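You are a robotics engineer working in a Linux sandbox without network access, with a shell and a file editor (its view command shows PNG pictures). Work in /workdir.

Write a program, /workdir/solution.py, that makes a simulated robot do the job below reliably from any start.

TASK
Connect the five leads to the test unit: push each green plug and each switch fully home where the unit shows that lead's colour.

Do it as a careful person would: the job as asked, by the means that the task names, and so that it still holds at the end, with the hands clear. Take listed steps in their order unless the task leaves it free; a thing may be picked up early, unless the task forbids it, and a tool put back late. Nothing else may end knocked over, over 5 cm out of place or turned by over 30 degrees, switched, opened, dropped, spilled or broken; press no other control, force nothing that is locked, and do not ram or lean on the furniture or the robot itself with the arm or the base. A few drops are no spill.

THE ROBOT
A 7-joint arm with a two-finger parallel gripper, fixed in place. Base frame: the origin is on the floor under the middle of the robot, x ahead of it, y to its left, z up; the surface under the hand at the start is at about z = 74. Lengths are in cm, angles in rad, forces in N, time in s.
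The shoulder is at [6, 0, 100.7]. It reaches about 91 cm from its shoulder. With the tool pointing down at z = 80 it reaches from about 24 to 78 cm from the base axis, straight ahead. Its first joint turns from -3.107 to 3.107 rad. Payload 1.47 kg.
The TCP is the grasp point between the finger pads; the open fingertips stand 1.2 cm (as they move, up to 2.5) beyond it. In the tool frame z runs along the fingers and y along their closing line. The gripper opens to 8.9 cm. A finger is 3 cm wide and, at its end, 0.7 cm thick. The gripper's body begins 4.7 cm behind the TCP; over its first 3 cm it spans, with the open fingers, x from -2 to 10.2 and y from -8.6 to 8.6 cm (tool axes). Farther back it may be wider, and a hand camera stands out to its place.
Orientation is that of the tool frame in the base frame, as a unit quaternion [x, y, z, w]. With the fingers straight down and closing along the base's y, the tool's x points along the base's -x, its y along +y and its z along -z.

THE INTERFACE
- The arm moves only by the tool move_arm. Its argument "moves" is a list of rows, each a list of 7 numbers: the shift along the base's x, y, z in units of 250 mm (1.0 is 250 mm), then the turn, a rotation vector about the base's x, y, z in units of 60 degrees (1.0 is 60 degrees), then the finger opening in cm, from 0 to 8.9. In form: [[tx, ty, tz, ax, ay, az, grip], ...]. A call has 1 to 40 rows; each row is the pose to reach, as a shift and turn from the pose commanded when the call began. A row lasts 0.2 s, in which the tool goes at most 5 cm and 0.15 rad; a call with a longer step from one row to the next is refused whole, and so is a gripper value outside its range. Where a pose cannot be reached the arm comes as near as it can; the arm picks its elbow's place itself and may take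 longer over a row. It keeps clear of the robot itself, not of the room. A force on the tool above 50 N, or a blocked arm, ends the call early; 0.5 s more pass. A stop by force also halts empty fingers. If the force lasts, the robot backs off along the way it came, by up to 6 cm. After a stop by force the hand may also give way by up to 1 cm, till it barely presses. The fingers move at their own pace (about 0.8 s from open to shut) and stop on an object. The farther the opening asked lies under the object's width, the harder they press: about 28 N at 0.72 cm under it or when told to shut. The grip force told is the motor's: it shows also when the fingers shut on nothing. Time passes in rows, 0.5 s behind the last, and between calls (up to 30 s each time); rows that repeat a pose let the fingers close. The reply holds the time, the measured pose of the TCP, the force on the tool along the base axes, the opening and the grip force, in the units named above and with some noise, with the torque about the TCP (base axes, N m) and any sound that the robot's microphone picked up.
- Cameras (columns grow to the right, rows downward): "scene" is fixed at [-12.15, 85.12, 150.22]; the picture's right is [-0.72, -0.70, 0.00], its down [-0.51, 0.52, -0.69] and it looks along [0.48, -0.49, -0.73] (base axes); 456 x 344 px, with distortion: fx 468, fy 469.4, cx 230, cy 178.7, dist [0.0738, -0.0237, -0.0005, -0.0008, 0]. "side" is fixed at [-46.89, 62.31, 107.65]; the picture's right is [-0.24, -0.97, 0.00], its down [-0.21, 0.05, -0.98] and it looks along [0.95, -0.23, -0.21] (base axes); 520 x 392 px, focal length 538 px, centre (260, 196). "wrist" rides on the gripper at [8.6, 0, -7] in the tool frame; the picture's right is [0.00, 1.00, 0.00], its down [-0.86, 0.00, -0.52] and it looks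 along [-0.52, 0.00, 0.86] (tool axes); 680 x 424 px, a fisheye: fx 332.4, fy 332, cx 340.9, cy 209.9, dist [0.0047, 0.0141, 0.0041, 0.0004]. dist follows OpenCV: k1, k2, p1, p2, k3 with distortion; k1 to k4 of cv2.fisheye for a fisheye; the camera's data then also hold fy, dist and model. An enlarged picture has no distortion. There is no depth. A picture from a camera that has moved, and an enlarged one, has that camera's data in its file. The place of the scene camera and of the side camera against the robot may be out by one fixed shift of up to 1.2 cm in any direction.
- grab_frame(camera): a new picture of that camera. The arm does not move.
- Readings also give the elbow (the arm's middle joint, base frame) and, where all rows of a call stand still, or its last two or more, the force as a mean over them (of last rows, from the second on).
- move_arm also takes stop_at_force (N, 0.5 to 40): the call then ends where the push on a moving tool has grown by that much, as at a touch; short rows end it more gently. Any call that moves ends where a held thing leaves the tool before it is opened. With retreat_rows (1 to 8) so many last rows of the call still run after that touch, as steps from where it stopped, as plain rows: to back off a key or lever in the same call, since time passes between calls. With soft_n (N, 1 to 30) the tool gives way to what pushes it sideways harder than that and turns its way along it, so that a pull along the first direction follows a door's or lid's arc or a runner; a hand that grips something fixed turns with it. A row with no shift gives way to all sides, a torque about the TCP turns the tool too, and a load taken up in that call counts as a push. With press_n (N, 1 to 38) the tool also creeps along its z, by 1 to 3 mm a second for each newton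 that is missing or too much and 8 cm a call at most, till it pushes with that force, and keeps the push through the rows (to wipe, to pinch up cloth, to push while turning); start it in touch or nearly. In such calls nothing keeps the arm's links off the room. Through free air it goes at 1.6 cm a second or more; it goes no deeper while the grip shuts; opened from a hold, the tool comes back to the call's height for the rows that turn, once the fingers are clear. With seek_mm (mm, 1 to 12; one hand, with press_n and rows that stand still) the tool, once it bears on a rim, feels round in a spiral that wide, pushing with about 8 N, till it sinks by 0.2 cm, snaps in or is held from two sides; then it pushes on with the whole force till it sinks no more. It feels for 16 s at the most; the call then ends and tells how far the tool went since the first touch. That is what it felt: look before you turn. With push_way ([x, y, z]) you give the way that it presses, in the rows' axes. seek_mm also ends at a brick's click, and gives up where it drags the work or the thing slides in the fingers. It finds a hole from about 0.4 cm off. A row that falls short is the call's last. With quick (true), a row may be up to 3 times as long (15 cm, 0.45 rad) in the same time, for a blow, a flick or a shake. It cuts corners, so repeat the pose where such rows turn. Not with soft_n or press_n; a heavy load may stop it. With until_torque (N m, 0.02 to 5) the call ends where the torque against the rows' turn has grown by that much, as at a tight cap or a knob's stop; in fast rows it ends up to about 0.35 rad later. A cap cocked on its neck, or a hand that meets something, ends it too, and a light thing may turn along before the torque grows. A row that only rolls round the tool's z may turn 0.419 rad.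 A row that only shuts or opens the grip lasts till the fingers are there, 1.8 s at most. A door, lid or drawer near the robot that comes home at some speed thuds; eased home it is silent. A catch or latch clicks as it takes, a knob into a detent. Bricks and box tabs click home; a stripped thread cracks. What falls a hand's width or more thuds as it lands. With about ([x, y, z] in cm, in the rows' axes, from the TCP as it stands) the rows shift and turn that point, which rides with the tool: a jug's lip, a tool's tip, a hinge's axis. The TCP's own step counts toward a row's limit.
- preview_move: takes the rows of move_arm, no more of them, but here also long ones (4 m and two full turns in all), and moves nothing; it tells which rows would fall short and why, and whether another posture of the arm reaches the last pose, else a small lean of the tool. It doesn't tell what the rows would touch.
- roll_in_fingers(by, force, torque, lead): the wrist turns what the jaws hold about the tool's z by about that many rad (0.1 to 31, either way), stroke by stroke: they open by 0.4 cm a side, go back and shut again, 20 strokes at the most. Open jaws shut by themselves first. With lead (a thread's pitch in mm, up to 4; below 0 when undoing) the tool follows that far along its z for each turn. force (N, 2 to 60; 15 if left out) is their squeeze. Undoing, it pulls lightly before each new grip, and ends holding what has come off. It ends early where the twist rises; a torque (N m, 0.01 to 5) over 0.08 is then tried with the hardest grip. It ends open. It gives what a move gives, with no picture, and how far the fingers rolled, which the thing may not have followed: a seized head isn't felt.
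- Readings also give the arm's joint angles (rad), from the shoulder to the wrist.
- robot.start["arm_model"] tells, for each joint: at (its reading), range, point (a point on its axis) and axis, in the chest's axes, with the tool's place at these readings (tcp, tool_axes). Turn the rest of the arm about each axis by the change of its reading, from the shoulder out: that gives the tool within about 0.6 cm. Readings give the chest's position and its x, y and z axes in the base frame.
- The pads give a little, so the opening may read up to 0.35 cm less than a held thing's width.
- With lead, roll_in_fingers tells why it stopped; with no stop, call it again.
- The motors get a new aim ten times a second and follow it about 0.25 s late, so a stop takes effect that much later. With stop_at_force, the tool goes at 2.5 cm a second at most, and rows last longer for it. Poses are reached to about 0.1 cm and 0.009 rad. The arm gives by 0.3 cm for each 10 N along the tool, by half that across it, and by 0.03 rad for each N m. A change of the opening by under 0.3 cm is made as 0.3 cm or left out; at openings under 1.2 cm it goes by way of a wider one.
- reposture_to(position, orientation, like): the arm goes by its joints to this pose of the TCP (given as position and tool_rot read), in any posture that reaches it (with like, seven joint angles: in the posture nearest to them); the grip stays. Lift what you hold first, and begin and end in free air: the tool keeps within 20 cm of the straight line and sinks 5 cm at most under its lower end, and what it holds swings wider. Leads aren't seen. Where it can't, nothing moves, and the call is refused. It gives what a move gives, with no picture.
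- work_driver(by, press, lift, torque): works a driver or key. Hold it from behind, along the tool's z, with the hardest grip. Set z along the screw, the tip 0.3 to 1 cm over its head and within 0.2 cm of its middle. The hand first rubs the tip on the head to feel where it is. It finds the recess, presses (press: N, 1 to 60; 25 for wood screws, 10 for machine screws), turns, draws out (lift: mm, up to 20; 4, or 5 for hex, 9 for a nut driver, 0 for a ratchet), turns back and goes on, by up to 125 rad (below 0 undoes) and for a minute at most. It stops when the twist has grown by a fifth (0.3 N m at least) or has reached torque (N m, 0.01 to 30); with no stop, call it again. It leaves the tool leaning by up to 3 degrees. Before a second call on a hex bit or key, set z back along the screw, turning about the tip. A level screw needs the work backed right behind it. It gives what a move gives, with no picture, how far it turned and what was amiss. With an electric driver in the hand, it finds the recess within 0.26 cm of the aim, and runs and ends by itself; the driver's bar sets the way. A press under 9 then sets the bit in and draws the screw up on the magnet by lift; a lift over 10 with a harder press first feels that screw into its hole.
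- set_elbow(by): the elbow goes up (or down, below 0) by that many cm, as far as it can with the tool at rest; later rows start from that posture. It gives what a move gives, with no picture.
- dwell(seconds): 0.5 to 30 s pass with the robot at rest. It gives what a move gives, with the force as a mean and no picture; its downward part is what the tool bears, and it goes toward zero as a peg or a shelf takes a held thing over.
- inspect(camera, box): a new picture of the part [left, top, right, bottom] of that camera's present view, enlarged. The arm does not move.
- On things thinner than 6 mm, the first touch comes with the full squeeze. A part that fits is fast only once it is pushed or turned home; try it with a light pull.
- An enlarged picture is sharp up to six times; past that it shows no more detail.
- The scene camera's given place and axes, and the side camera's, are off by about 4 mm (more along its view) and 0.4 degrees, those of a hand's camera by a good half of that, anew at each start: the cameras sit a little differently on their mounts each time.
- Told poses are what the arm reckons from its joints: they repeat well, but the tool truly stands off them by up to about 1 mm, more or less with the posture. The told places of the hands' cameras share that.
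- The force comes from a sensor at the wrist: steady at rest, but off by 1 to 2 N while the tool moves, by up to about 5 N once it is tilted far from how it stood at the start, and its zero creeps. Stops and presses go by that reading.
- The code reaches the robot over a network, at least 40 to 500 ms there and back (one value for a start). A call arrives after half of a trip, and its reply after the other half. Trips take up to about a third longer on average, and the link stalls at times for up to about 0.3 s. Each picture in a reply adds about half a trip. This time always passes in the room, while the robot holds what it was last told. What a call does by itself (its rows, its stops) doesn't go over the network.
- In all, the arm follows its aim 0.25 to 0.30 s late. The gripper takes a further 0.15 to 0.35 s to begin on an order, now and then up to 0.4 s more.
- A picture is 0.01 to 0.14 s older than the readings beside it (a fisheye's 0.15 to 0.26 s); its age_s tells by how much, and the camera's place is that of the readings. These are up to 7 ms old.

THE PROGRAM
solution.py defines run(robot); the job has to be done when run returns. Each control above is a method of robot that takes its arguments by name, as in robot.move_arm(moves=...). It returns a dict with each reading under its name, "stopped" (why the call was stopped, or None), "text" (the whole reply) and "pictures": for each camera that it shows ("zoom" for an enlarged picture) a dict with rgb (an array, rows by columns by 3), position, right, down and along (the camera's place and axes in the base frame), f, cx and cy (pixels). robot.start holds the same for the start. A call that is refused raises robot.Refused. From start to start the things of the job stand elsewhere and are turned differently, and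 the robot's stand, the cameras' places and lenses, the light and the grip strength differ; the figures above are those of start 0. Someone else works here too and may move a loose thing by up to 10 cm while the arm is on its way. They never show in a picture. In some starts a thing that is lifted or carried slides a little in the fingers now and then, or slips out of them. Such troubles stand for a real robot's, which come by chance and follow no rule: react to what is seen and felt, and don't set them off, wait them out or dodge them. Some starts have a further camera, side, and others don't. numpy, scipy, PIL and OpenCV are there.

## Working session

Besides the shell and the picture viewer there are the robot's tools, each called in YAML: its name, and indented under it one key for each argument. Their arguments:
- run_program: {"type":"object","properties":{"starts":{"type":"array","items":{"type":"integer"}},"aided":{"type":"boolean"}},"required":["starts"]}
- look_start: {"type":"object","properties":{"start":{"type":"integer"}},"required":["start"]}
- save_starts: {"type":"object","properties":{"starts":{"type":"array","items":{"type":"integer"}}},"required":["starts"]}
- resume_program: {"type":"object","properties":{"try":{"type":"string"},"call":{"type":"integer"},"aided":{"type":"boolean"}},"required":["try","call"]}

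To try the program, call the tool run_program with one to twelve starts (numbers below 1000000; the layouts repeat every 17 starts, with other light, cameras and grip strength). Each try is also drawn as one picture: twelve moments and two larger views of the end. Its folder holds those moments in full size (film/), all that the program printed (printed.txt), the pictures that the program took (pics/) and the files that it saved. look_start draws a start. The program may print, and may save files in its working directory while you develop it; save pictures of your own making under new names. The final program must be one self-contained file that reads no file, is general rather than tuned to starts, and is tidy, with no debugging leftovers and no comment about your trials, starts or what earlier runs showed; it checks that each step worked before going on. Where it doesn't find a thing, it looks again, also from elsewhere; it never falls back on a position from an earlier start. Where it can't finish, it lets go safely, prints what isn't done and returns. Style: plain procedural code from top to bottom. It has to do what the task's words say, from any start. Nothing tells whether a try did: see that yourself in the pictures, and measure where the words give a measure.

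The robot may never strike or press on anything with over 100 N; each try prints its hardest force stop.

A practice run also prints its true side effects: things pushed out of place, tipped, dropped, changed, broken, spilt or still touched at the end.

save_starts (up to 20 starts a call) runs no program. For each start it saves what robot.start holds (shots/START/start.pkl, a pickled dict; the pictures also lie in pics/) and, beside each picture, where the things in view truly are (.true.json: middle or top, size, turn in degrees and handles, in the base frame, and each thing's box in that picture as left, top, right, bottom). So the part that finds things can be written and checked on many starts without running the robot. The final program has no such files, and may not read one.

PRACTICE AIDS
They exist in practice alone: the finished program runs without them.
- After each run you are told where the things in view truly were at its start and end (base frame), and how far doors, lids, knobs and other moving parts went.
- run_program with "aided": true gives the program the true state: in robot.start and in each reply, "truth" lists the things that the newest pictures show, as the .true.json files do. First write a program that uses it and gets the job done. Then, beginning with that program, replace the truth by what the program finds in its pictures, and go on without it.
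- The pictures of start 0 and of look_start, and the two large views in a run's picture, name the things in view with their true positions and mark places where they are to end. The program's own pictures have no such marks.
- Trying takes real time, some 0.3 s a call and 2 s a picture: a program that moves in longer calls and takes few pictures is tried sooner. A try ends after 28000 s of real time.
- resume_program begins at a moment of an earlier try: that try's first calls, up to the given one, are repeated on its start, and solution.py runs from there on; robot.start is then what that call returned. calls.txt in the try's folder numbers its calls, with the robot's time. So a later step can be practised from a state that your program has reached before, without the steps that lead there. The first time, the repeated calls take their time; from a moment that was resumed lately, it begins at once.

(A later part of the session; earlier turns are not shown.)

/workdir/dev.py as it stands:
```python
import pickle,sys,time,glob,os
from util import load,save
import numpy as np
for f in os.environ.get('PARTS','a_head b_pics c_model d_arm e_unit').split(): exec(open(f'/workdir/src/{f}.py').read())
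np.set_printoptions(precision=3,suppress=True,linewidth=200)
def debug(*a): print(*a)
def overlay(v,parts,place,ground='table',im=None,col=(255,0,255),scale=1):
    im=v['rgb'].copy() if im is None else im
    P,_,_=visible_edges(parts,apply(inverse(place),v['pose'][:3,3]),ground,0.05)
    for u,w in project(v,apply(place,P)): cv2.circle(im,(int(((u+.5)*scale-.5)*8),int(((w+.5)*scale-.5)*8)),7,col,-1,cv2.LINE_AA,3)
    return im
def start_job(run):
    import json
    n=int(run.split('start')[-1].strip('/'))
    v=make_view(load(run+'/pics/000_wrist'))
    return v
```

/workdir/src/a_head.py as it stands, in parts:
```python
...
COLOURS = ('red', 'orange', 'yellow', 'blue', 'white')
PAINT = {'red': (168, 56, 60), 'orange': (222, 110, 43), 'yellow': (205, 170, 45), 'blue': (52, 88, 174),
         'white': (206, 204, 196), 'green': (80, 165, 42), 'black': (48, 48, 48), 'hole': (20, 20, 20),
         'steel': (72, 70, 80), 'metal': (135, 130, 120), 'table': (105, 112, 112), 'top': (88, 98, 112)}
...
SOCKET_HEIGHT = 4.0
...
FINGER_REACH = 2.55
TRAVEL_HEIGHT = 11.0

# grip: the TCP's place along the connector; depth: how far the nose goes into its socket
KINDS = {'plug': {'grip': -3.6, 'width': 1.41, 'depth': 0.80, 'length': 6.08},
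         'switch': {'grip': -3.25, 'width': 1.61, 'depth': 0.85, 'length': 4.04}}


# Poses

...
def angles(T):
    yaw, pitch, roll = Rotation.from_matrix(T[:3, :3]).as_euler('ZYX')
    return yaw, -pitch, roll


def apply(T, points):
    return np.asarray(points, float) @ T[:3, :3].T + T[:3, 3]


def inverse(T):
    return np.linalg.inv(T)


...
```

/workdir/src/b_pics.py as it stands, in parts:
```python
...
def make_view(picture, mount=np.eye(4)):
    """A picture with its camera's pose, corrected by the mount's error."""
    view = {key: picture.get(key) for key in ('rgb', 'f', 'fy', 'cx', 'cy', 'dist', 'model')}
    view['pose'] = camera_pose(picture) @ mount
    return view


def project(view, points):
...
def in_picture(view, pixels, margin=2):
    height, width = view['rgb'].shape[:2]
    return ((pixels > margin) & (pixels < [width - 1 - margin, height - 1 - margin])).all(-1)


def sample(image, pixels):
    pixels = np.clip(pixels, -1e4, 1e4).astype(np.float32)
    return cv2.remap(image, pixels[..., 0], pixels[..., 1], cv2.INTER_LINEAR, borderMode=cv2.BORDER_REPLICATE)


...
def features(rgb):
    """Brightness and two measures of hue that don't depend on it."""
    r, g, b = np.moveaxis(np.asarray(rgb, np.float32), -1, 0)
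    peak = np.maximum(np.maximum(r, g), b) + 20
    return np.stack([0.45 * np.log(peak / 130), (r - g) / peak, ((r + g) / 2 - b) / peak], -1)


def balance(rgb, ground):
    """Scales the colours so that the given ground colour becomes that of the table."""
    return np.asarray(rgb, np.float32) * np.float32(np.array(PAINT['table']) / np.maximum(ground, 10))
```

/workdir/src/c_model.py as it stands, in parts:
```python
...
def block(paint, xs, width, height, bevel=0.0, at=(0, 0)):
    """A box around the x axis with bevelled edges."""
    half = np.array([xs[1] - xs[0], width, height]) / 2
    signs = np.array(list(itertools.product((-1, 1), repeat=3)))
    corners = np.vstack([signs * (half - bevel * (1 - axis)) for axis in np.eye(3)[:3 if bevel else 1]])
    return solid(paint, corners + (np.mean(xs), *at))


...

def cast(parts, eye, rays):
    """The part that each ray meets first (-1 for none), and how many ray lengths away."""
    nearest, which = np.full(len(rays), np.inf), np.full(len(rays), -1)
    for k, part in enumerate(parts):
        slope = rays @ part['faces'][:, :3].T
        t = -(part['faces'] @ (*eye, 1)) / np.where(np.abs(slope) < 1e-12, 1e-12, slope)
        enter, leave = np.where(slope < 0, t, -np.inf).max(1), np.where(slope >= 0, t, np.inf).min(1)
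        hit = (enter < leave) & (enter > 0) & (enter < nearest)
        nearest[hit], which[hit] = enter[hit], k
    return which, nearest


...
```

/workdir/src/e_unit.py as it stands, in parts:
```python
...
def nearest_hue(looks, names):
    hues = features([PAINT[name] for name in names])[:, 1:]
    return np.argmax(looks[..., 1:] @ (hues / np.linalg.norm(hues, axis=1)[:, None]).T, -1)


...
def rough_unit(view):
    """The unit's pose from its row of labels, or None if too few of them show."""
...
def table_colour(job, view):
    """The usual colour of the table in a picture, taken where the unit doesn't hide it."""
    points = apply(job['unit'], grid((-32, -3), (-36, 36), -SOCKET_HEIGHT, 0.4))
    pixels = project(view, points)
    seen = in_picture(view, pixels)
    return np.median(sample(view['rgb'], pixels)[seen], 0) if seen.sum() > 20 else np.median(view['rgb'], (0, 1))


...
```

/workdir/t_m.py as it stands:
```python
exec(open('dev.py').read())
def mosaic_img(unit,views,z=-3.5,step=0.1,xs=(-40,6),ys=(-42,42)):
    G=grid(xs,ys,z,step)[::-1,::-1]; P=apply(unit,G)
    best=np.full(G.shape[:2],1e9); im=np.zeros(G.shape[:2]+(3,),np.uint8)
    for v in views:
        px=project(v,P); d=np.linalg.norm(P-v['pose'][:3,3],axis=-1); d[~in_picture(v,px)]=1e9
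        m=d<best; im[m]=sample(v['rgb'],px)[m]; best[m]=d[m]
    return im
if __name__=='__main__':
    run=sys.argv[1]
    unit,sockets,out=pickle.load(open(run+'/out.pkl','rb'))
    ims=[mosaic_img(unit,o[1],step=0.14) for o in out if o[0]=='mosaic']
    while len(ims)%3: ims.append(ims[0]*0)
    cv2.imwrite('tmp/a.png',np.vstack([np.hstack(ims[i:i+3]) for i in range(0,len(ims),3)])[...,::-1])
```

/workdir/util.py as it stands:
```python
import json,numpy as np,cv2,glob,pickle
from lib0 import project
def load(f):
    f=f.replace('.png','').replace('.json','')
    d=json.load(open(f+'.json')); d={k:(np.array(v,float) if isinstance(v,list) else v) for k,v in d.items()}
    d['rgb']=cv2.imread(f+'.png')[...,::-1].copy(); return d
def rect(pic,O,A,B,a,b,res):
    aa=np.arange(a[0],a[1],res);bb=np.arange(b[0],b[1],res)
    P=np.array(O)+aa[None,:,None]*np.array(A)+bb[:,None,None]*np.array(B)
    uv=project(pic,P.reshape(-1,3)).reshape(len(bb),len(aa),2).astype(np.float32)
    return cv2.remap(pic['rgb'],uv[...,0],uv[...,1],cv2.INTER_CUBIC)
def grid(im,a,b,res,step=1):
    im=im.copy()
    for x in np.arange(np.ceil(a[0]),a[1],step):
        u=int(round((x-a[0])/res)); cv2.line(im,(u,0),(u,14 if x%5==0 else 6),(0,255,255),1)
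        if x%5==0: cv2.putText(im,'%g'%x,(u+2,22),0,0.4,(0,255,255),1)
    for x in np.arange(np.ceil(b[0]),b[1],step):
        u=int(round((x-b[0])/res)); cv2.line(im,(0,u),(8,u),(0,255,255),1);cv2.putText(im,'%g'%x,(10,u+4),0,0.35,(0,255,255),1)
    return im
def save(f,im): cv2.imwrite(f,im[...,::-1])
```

View /workdir/tmp/a.png

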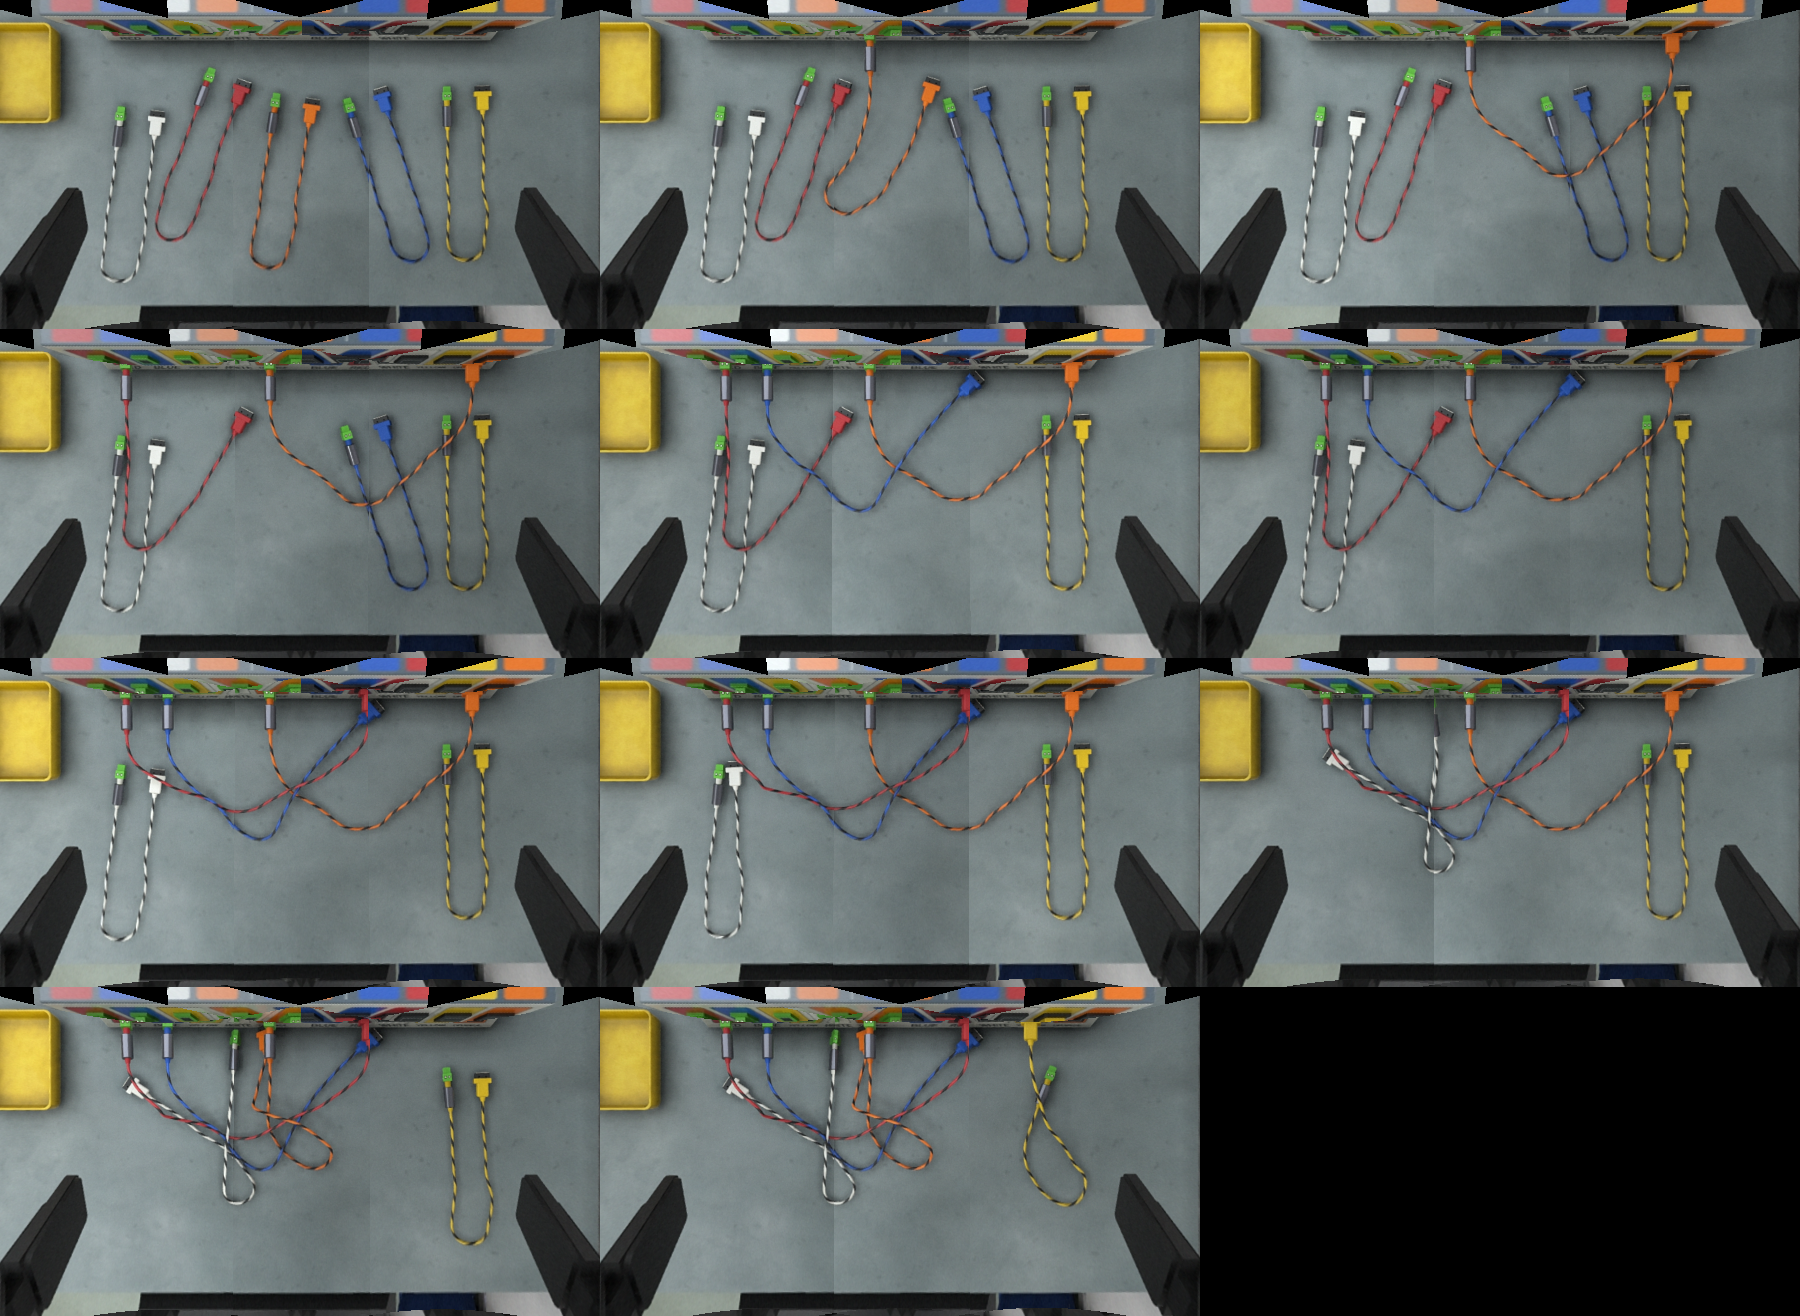

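```bash
cd /workdir; python3 t_m.py runs/012_start2; grep -v "^    push\|label\|held\|carried" runs/012_start2/printed.txt | cut -c1-150
```

```text
unit [47.65 53.08 78.01] 45.06 1.0 ['red', 'blue', 'yellow', 'white', 'orange', 'blue', 'red', 'white', 'yellow', 'orange'] 1.0 [ 0.19 -0.05 -0.42]
True [0.768, 0.056, 0.148, 2.201, -0.12, 0.485, 0.225]
plug orange [-8.21  3.8  -3.31] 11.94 90 [74.0, 75.4]
    fit 0.988 [ 0.12 -0.11  0.01] [ 0.34 -0.27 -0.08]
    down 26.3 [-11.71   2.99  -1.32] F [-0.3, 0.0, 0.0] w 2.65 j7 0.099  []
    grip 28.4 [-11.73   2.97  -1.34] F [-0.3, -0.1, 0.0] w 1.4 j7 0.099  ['mean force: [-0.25, -0.07, 0.14]']
switch orange [-3.7  -3.44 -3.51] -7.06 90 [74.0, 75.0]
    fit 0.983 [ 0.11 -0.25  0.05] [-0.37  0.17 -0.2 ]
    down 71.6 [-6.94 -3.08 -1.36] F [-0.2, 0.0, 0.3] w 2.56 j7 0.244  []
    grip 73.8 [-6.94 -3.07 -1.36] F [-0.2, 0.0, 0.4] w 1.6 j7 0.244  ['mean force: [-0.21, 0.04, 0.27]']
plug red [-3.45 15.5  -3.31] 20.94 90 [74.0, 75.4]
    fit 0.988 [ 0.17 -0.19  0.03] [-0.14  0.14 -0.07]
    down 116.9 [-6.81 14.2  -1.33] F [-0.4, 0.0, 0.3] w 2.59 j7 0.159  []
    grip 119.2 [-6.83 14.25 -1.4 ] F [-0.3, 0.0, 0.5] w 1.4 j7 0.155  ['mean force: [-0.41, 0.07, 0.4]']
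plug blue [-9.1  -7.36 -3.31] 14.94 90 [74.0, 75.4]
    fit 0.988 [ 0.17 -0.17  0.01] [0.1  0.   0.09]
    down 158.5 [-12.5   -8.36  -1.34] F [-0.3, 0.1, 0.4] w 2.56 j7 -0.26  []
    grip 160.8 [-12.49  -8.35  -1.33] F [-0.3, 0.1, 0.6] w 1.4 j7 -0.26  ['mean force: [-0.29, -0.01, 0.45]']
switch blue [ -0.58 -12.9   -3.51] -55.06 89 [74.0, 75.0]
    fit 0.962 [ 0.14 -0.04  0.04] [0.53 0.27 0.45]
    down 206.1 [ -2.41 -10.18   1.37] F [-5.1, -4.6, 5.2] w 2.56 j7 0.869 stopped in row 2: the force on the tool changed by as much a []
    grip 208.4 [ -2.24 -10.11   1.27] F [-0.4, 0.1, 0.2] w 0.0 j7 0.871  ['mean force: [-1.58, -0.84, 1.51]']
switch red [-0.84  9.78 -3.51] -15.06 90 [74.0, 75.0]
    fit 0.971 [ 0.07 -0.02  0.05] [0.28 0.77 0.05]
    down 232.3 [-3.95 10.74 -1.32] F [-0.2, 0.1, 0.5] w 2.56 j7 0.679  []
    grip 234.4 [-3.94 10.74 -1.3 ] F [-0.3, 0.2, 0.8] w 1.6 j7 0.679  ['mean force: [-0.24, 0.17, 0.54]']
switch white [-14.5   15.46  -3.51] -17.06 90 [74.0, 75.0]
    fit 0.988 [ 0.22 -0.14  0.03] [ 0.25  0.99 -0.06]
    down 277.5 [-17.44  16.43  -1.36] F [-0.3, 0.1, 0.5] w 2.56 j7 1.037  []
    grip 279.8 [-17.45  16.42  -1.34] F [-0.4, -0.1, 1.0] w 1.6 j7 1.028  ['mean force: [-0.47, -0.04, 0.92]']
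plug white [-14.85  22.46  -3.31] 81.94 90 [74.0, 75.4]
    fit 0.991 [-0.03 -0.13 -0.01] [-0.49 -0.17 -0.21]
    down 330.0 [-15.55  18.78  -1.33] F [-0.1, 0.3, 0.5] w 2.56 j7 -0.559  []
    grip 332.4 [-15.55  18.82  -1.3 ] F [-0.2, 0.0, 0.4] w 1.4 j7 -0.557  ['mean force: [-0.26, 0.04, 0.42]']
plug yellow [ -8.63 -19.64  -3.31] 9.94 90 [74.0, 75.4]
    fit 0.792 [ 0.11 -0.08  0.01] [ 0.41 -0.03 -0.04]
    down 376.8 [-12.22 -20.24  -1.2 ] F [1.1, 1.2, 2.5] w 2.59 j7 -0.291  []
    grip 379.1 [-12.2  -20.22  -1.19] F [0.6, 0.4, 3.6] w 1.44 j7 -0.29  ['mean force: [0.62, 0.51, 3.29]']
switch yellow [ -9.64 -22.85  -3.51] -62.06 90 [74.0, 75.0]
    fit 0.992 [0.2  0.01 0.04] [0.04 0.06 0.09]
    down 423.8 [-10.94 -19.95  -0.64] F [-0.2, 0.0, 0.9] w 2.56 j7 0.942 stopped in row 6: the force on the tool changed by as much a []
    grip 425.9 [-10.93 -19.98  -0.56] F [-0.5, -0.9, 2.8] w 0.0 j7 0.942  ['mean force: [-0.47, -0.67, 2.43]']
END [('wp', -2.4, 8.7, -0.0), ('ws', -1.4, -13.3, -0.0), ('rp', -2.4, 23.7, -0.0), ('rs', -1.4, -8.4, -0.0), ('op', -2.3, 3.7, -0.0), ('os', -1.4, -23
```

View /workdir/tmp/a.png

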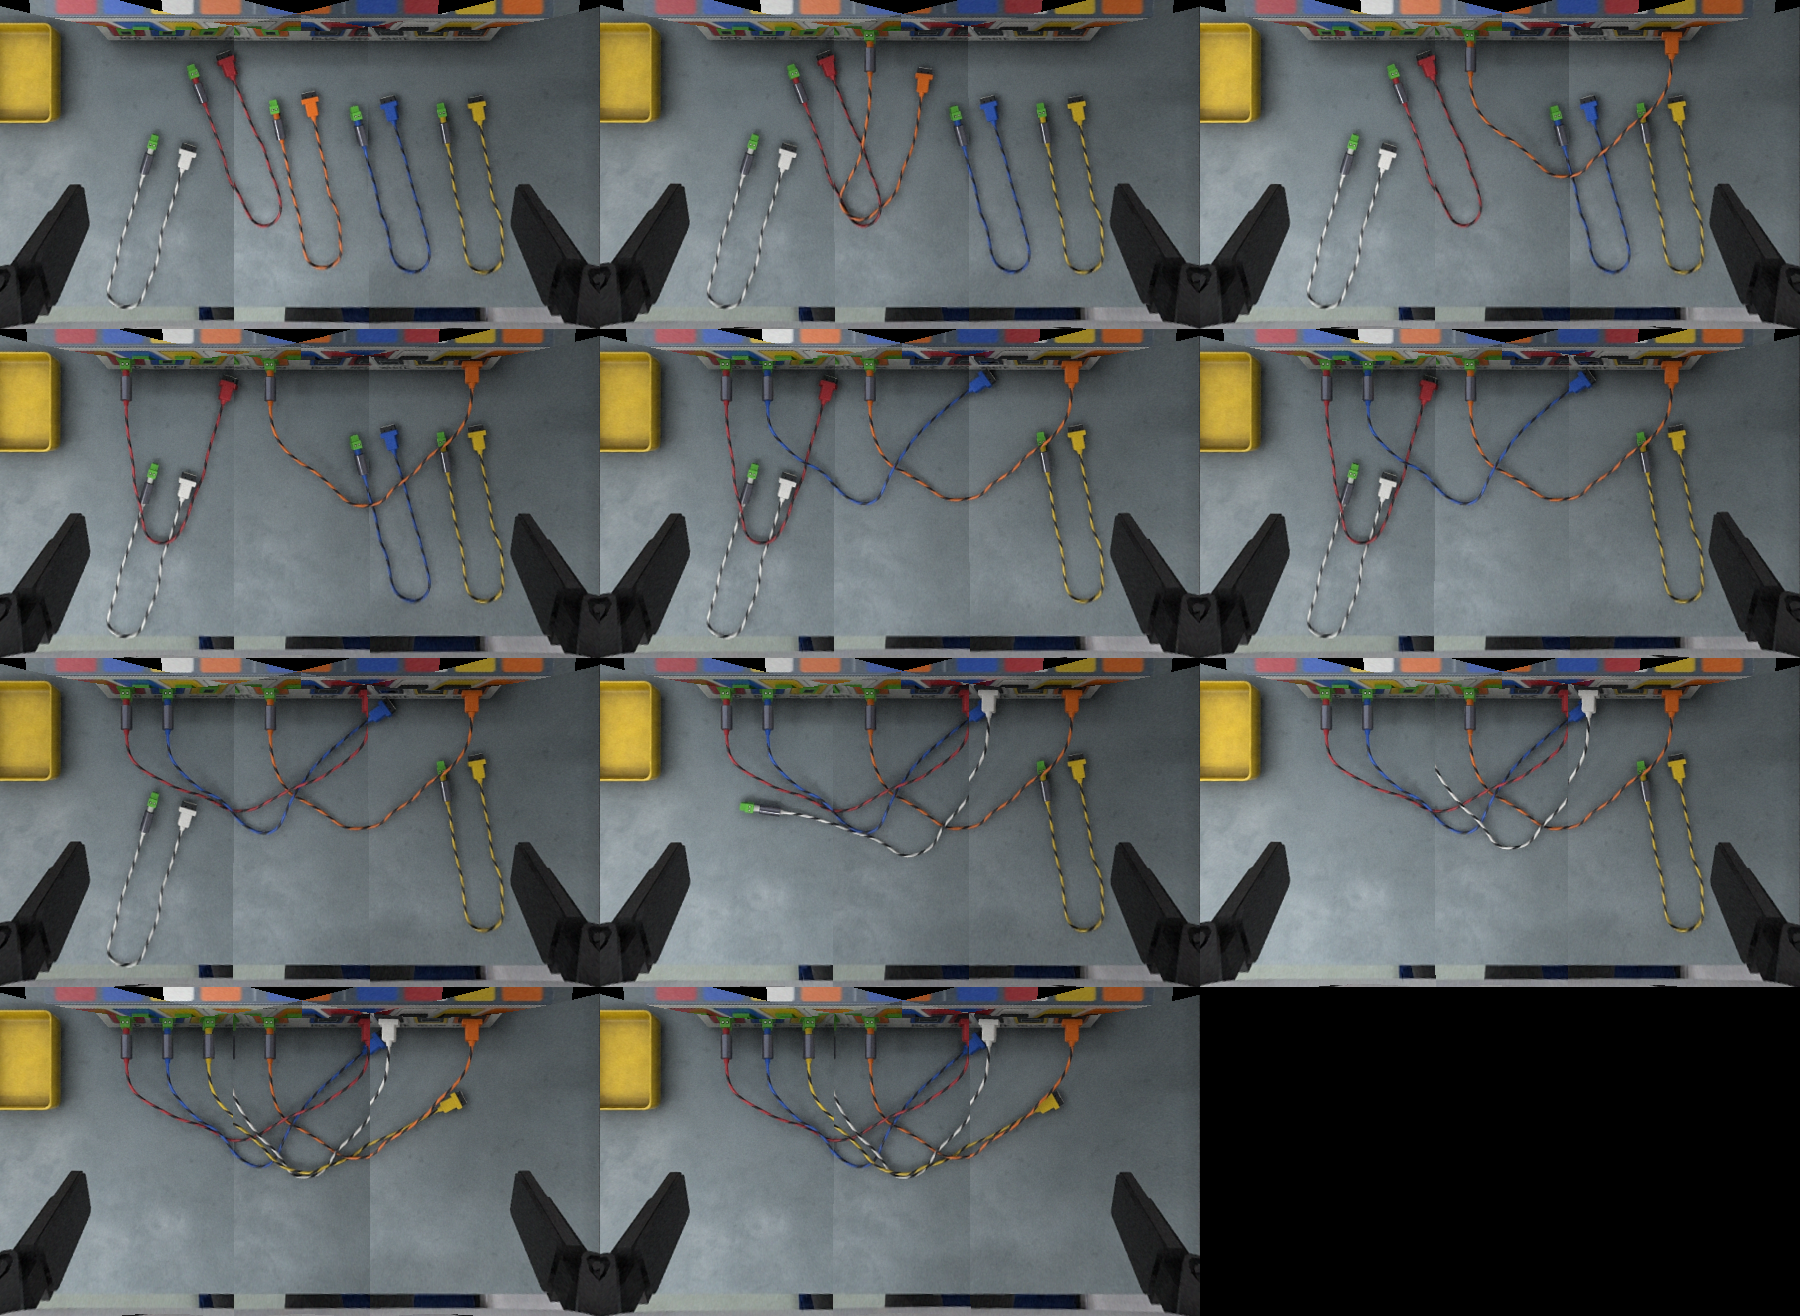

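```bash
cd /workdir; cat > t_l.py <<'E'
exec(open('dev.py').read())
import json
for n in range(17):
    s=pickle.load(open(f'shots/{n}/start.pkl','rb'))
    u=rough_unit(make_view(s['pictures']['scene']))
    T={}
    for f in glob.glob(f'shots/{n}/**/*.true.json',recursive=True):
        j=json.load(open(f)); 
        for t in (j if isinstance(j,list) else j.get('things',[])): T[t['name']]=t
    base=apply(inverse(u),(0,0,78))[:2].round(0)
    print(n,'base',base,round(math.degrees(angles(u)[0])),[(k[:14],*apply(inverse(u),t['centre'])[:2].round(0).astype(int).tolist()) for k,t in T.items() if 'lead' not in k and 'centre' in t])
E
python3 t_l.py; ls runs/012_start6/pics | head -20
```

```text
0 base [-71.  -5.] 45 []
1 base [-61.   7.] 0 []
2 base [-71.  -3.] 45 []
3 base [-62.  -4.] 0 [('yellow tray', -6, 39)]
4 base [-67.  12.] 45 []
5 base [-70.   0.] 45 []
6 base [-56.   2.] 0 []
7 base [-61.   3.] 0 []
8 base [-56.  -4.] 0 []
9 base [-66.  -5.] 45 []
10 base [-72.   0.] 45 []
11 base [-61.   0.] 0 []
12 base [-66.  10.] 45 []
13 base [-57.   6.] 0 [('yellow tray', -6, 39)]
14 base [-67.  -9.] 45 []
15 base [-71.  -4.] 45 []
16 base [-72.   6.] 45 []
000_scene.json
000_scene.png
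000_side.json
000_side.png
000_wrist.json
000_wrist.png
006_wrist.json
006_wrist.png
007_wrist.json
007_wrist.png
009_wrist.json
009_wrist.png
012_wrist.json
012_wrist.png
014_wrist.json
014_wrist.png
016_zoom.json
016_zoom.png
027_zoom.json
027_zoom.png
```

View /workdir/runs/012_start6/film.png

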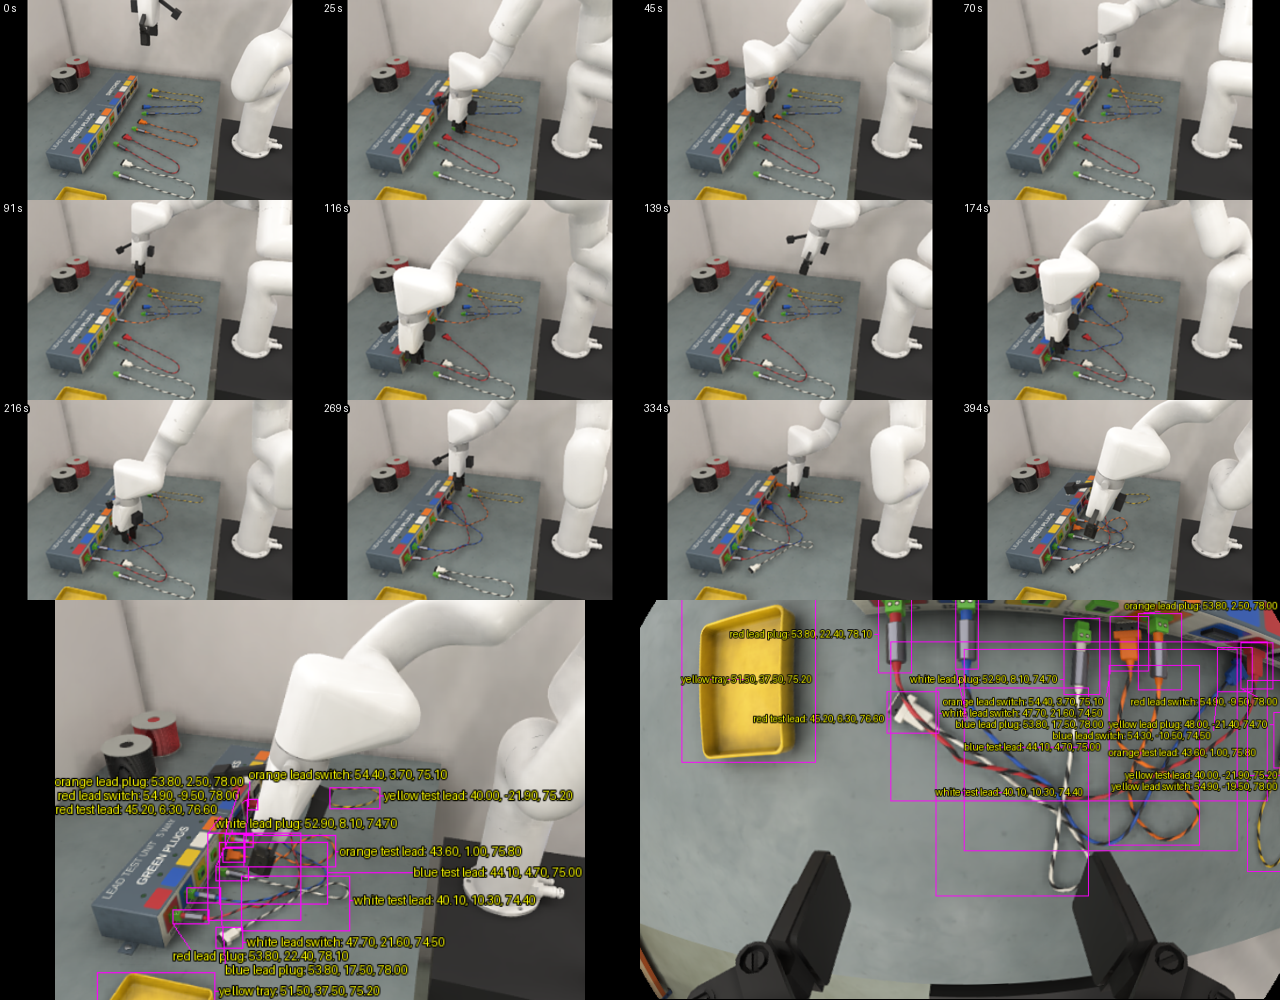

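```bash
cd /workdir; cat > src/f_chart.py <<'E'
# Charts: what a picture shows at each place of the table, as seen from above in the unit's frame

def cells(points):
    """The column and row in a chart of points in the unit's frame."""
    return (np.asarray(points)[..., 1::-1] - CHART_CORNER[::-1]) / CHART_STEP


def read_chart(chart, points):
    column, row = np.moveaxis(np.round(cells(points)).astype(int), -1, 0)
    return chart[np.clip(row, 0, chart.shape[0] - 1), np.clip(column, 0, chart.shape[1] - 1)]


def shadow(parts, place, eye):
    """The cells of a chart that a model hides from the eye."""
    mask = np.zeros(CHART_SHAPE, np.uint8)
    for part in parts:
        rays = apply(place, part['corners']) - eye
        outline = cells(eye + rays * (CHART_LEVEL - eye[2]) / np.minimum(rays[:, 2:], -1.0))
        cv2.fillConvexPoly(mask, cv2.convexHull(np.round(outline).astype(np.int32)), 1)
    return mask > 0


def disc(radius):
    size = 2 * round(radius / CHART_STEP) + 1
    return cv2.getStructuringElement(cv2.MORPH_ELLIPSE, (size, size))


def grown(mask, radius):
    return cv2.dilate(mask.astype(np.uint8), disc(radius)) > 0


def eye_of(job, view):
    return apply(inverse(job['unit']), view['pose'][:3, 3])


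def make_chart(job, view):
    """For each cell, the index in SHADES of what the picture shows there."""
    points = np.dstack([CHART_CORNER + CHART_STEP * np.moveaxis(np.indices(CHART_SHAPE), 0, -1),
                        np.full(CHART_SHAPE, CHART_LEVEL)])
    pixels = project(view, apply(job['unit'], points))
    seen = in_picture(view, pixels) & ~shadow([UNIT_BODY], np.eye(4), eye_of(job, view))
    ground = table_colour(job, view)
    rgb = balance(sample(view['rgb'], pixels), ground)
    rgb[~seen] = PAINT['table']
    looks = cv2.GaussianBlur(features(rgb), (0, 0), 0.6)
    around = features(cv2.medianBlur(np.clip(rgb, 0, 255).astype(np.uint8), 45))
    lighter = looks[..., 0] - around[..., 0]
    chart = np.full(CHART_SHAPE, SHADES.index('table'), np.uint8)
    chart[lighter < -0.15] = SHADES.index('dark')
    chart[lighter > 0.09] = SHADES.index('white')
    names = ('red', 'orange', 'yellow', 'blue', 'green')
    hue = looks[..., 1:] - features(PAINT['table'])[1:]
    coloured = np.linalg.norm(hue, axis=-1) > 0.2
    chart[coloured] = np.array([SHADES.index(name) for name in names])[nearest_hue(looks[coloured], names)]
    chart[~seen] = SHADES.index('unseen')
    return chart
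E
cat >> src/a_head.py <<'E'
E
python3 - <<'E'
p='/workdir/src/a_head.py'
s=open(p).read()
s=s.replace("""TRAVEL_HEIGHT = 11.0
""","""TRAVEL_HEIGHT = 11.0

SHADES = COLOURS + ('green', 'dark', 'table', 'unseen')
CHART_CORNER = np.array([-44.0, -48.0])
CHART_STEP = 0.1
CHART_SHAPE = (520, 960)
CHART_LEVEL = 0.7 - SOCKET_HEIGHT
""")
open(p,'w').write(s)
p='/workdir/src/c_model.py'
s=open(p).read()
s=s.replace("""def cast(parts""","""UNIT_BODY = block(None, (0.2, 14), 56, 7, at=(0, -0.5))


def cast(parts""")
open(p,'w').write(s)
p='/workdir/dev.py'
s=open(p).read()
s=s.replace("'a_head b_pics c_model d_arm e_unit'","'a_head b_pics c_model d_arm e_unit f_chart'")
s+='''
PAL=np.array([(255,0,0),(255,130,0),(255,255,0),(0,80,255),(255,255,255),(0,255,0),(0,0,0),(110,110,110),(60,40,60),(255,0,255)],np.uint8)
def chart_img(c): return np.ascontiguousarray(PAL[c][::-1,::-1])
def cpx(p):
    c=cells(p); return np.stack([CHART_SHAPE[1]-1-c[...,0],CHART_SHAPE[0]-1-c[...,1]],-1)
'''
open(p,'w').write(s)
E
cat > t_c.py <<'E'
exec(open('dev.py').read())
ims=[]
for run,k in (('runs/012_start6',7),('runs/012_start2',8)):
    unit,sockets,out=pickle.load(open(run+'/out.pkl','rb'))
    job={'unit':unit}
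    M=[o for o in out if o[0]=='mosaic'][k]
    t=time.time()
    ims.append([chart_img(make_chart(job,v)) for v in M[1]])
    print(time.time()-t)
cv2.imwrite('tmp/a.png',np.hstack([np.vstack(i) for i in ims])[...,::-1])
E
python3 t_c.py
```

```text
0.4536092281341553
0.4254007339477539
```

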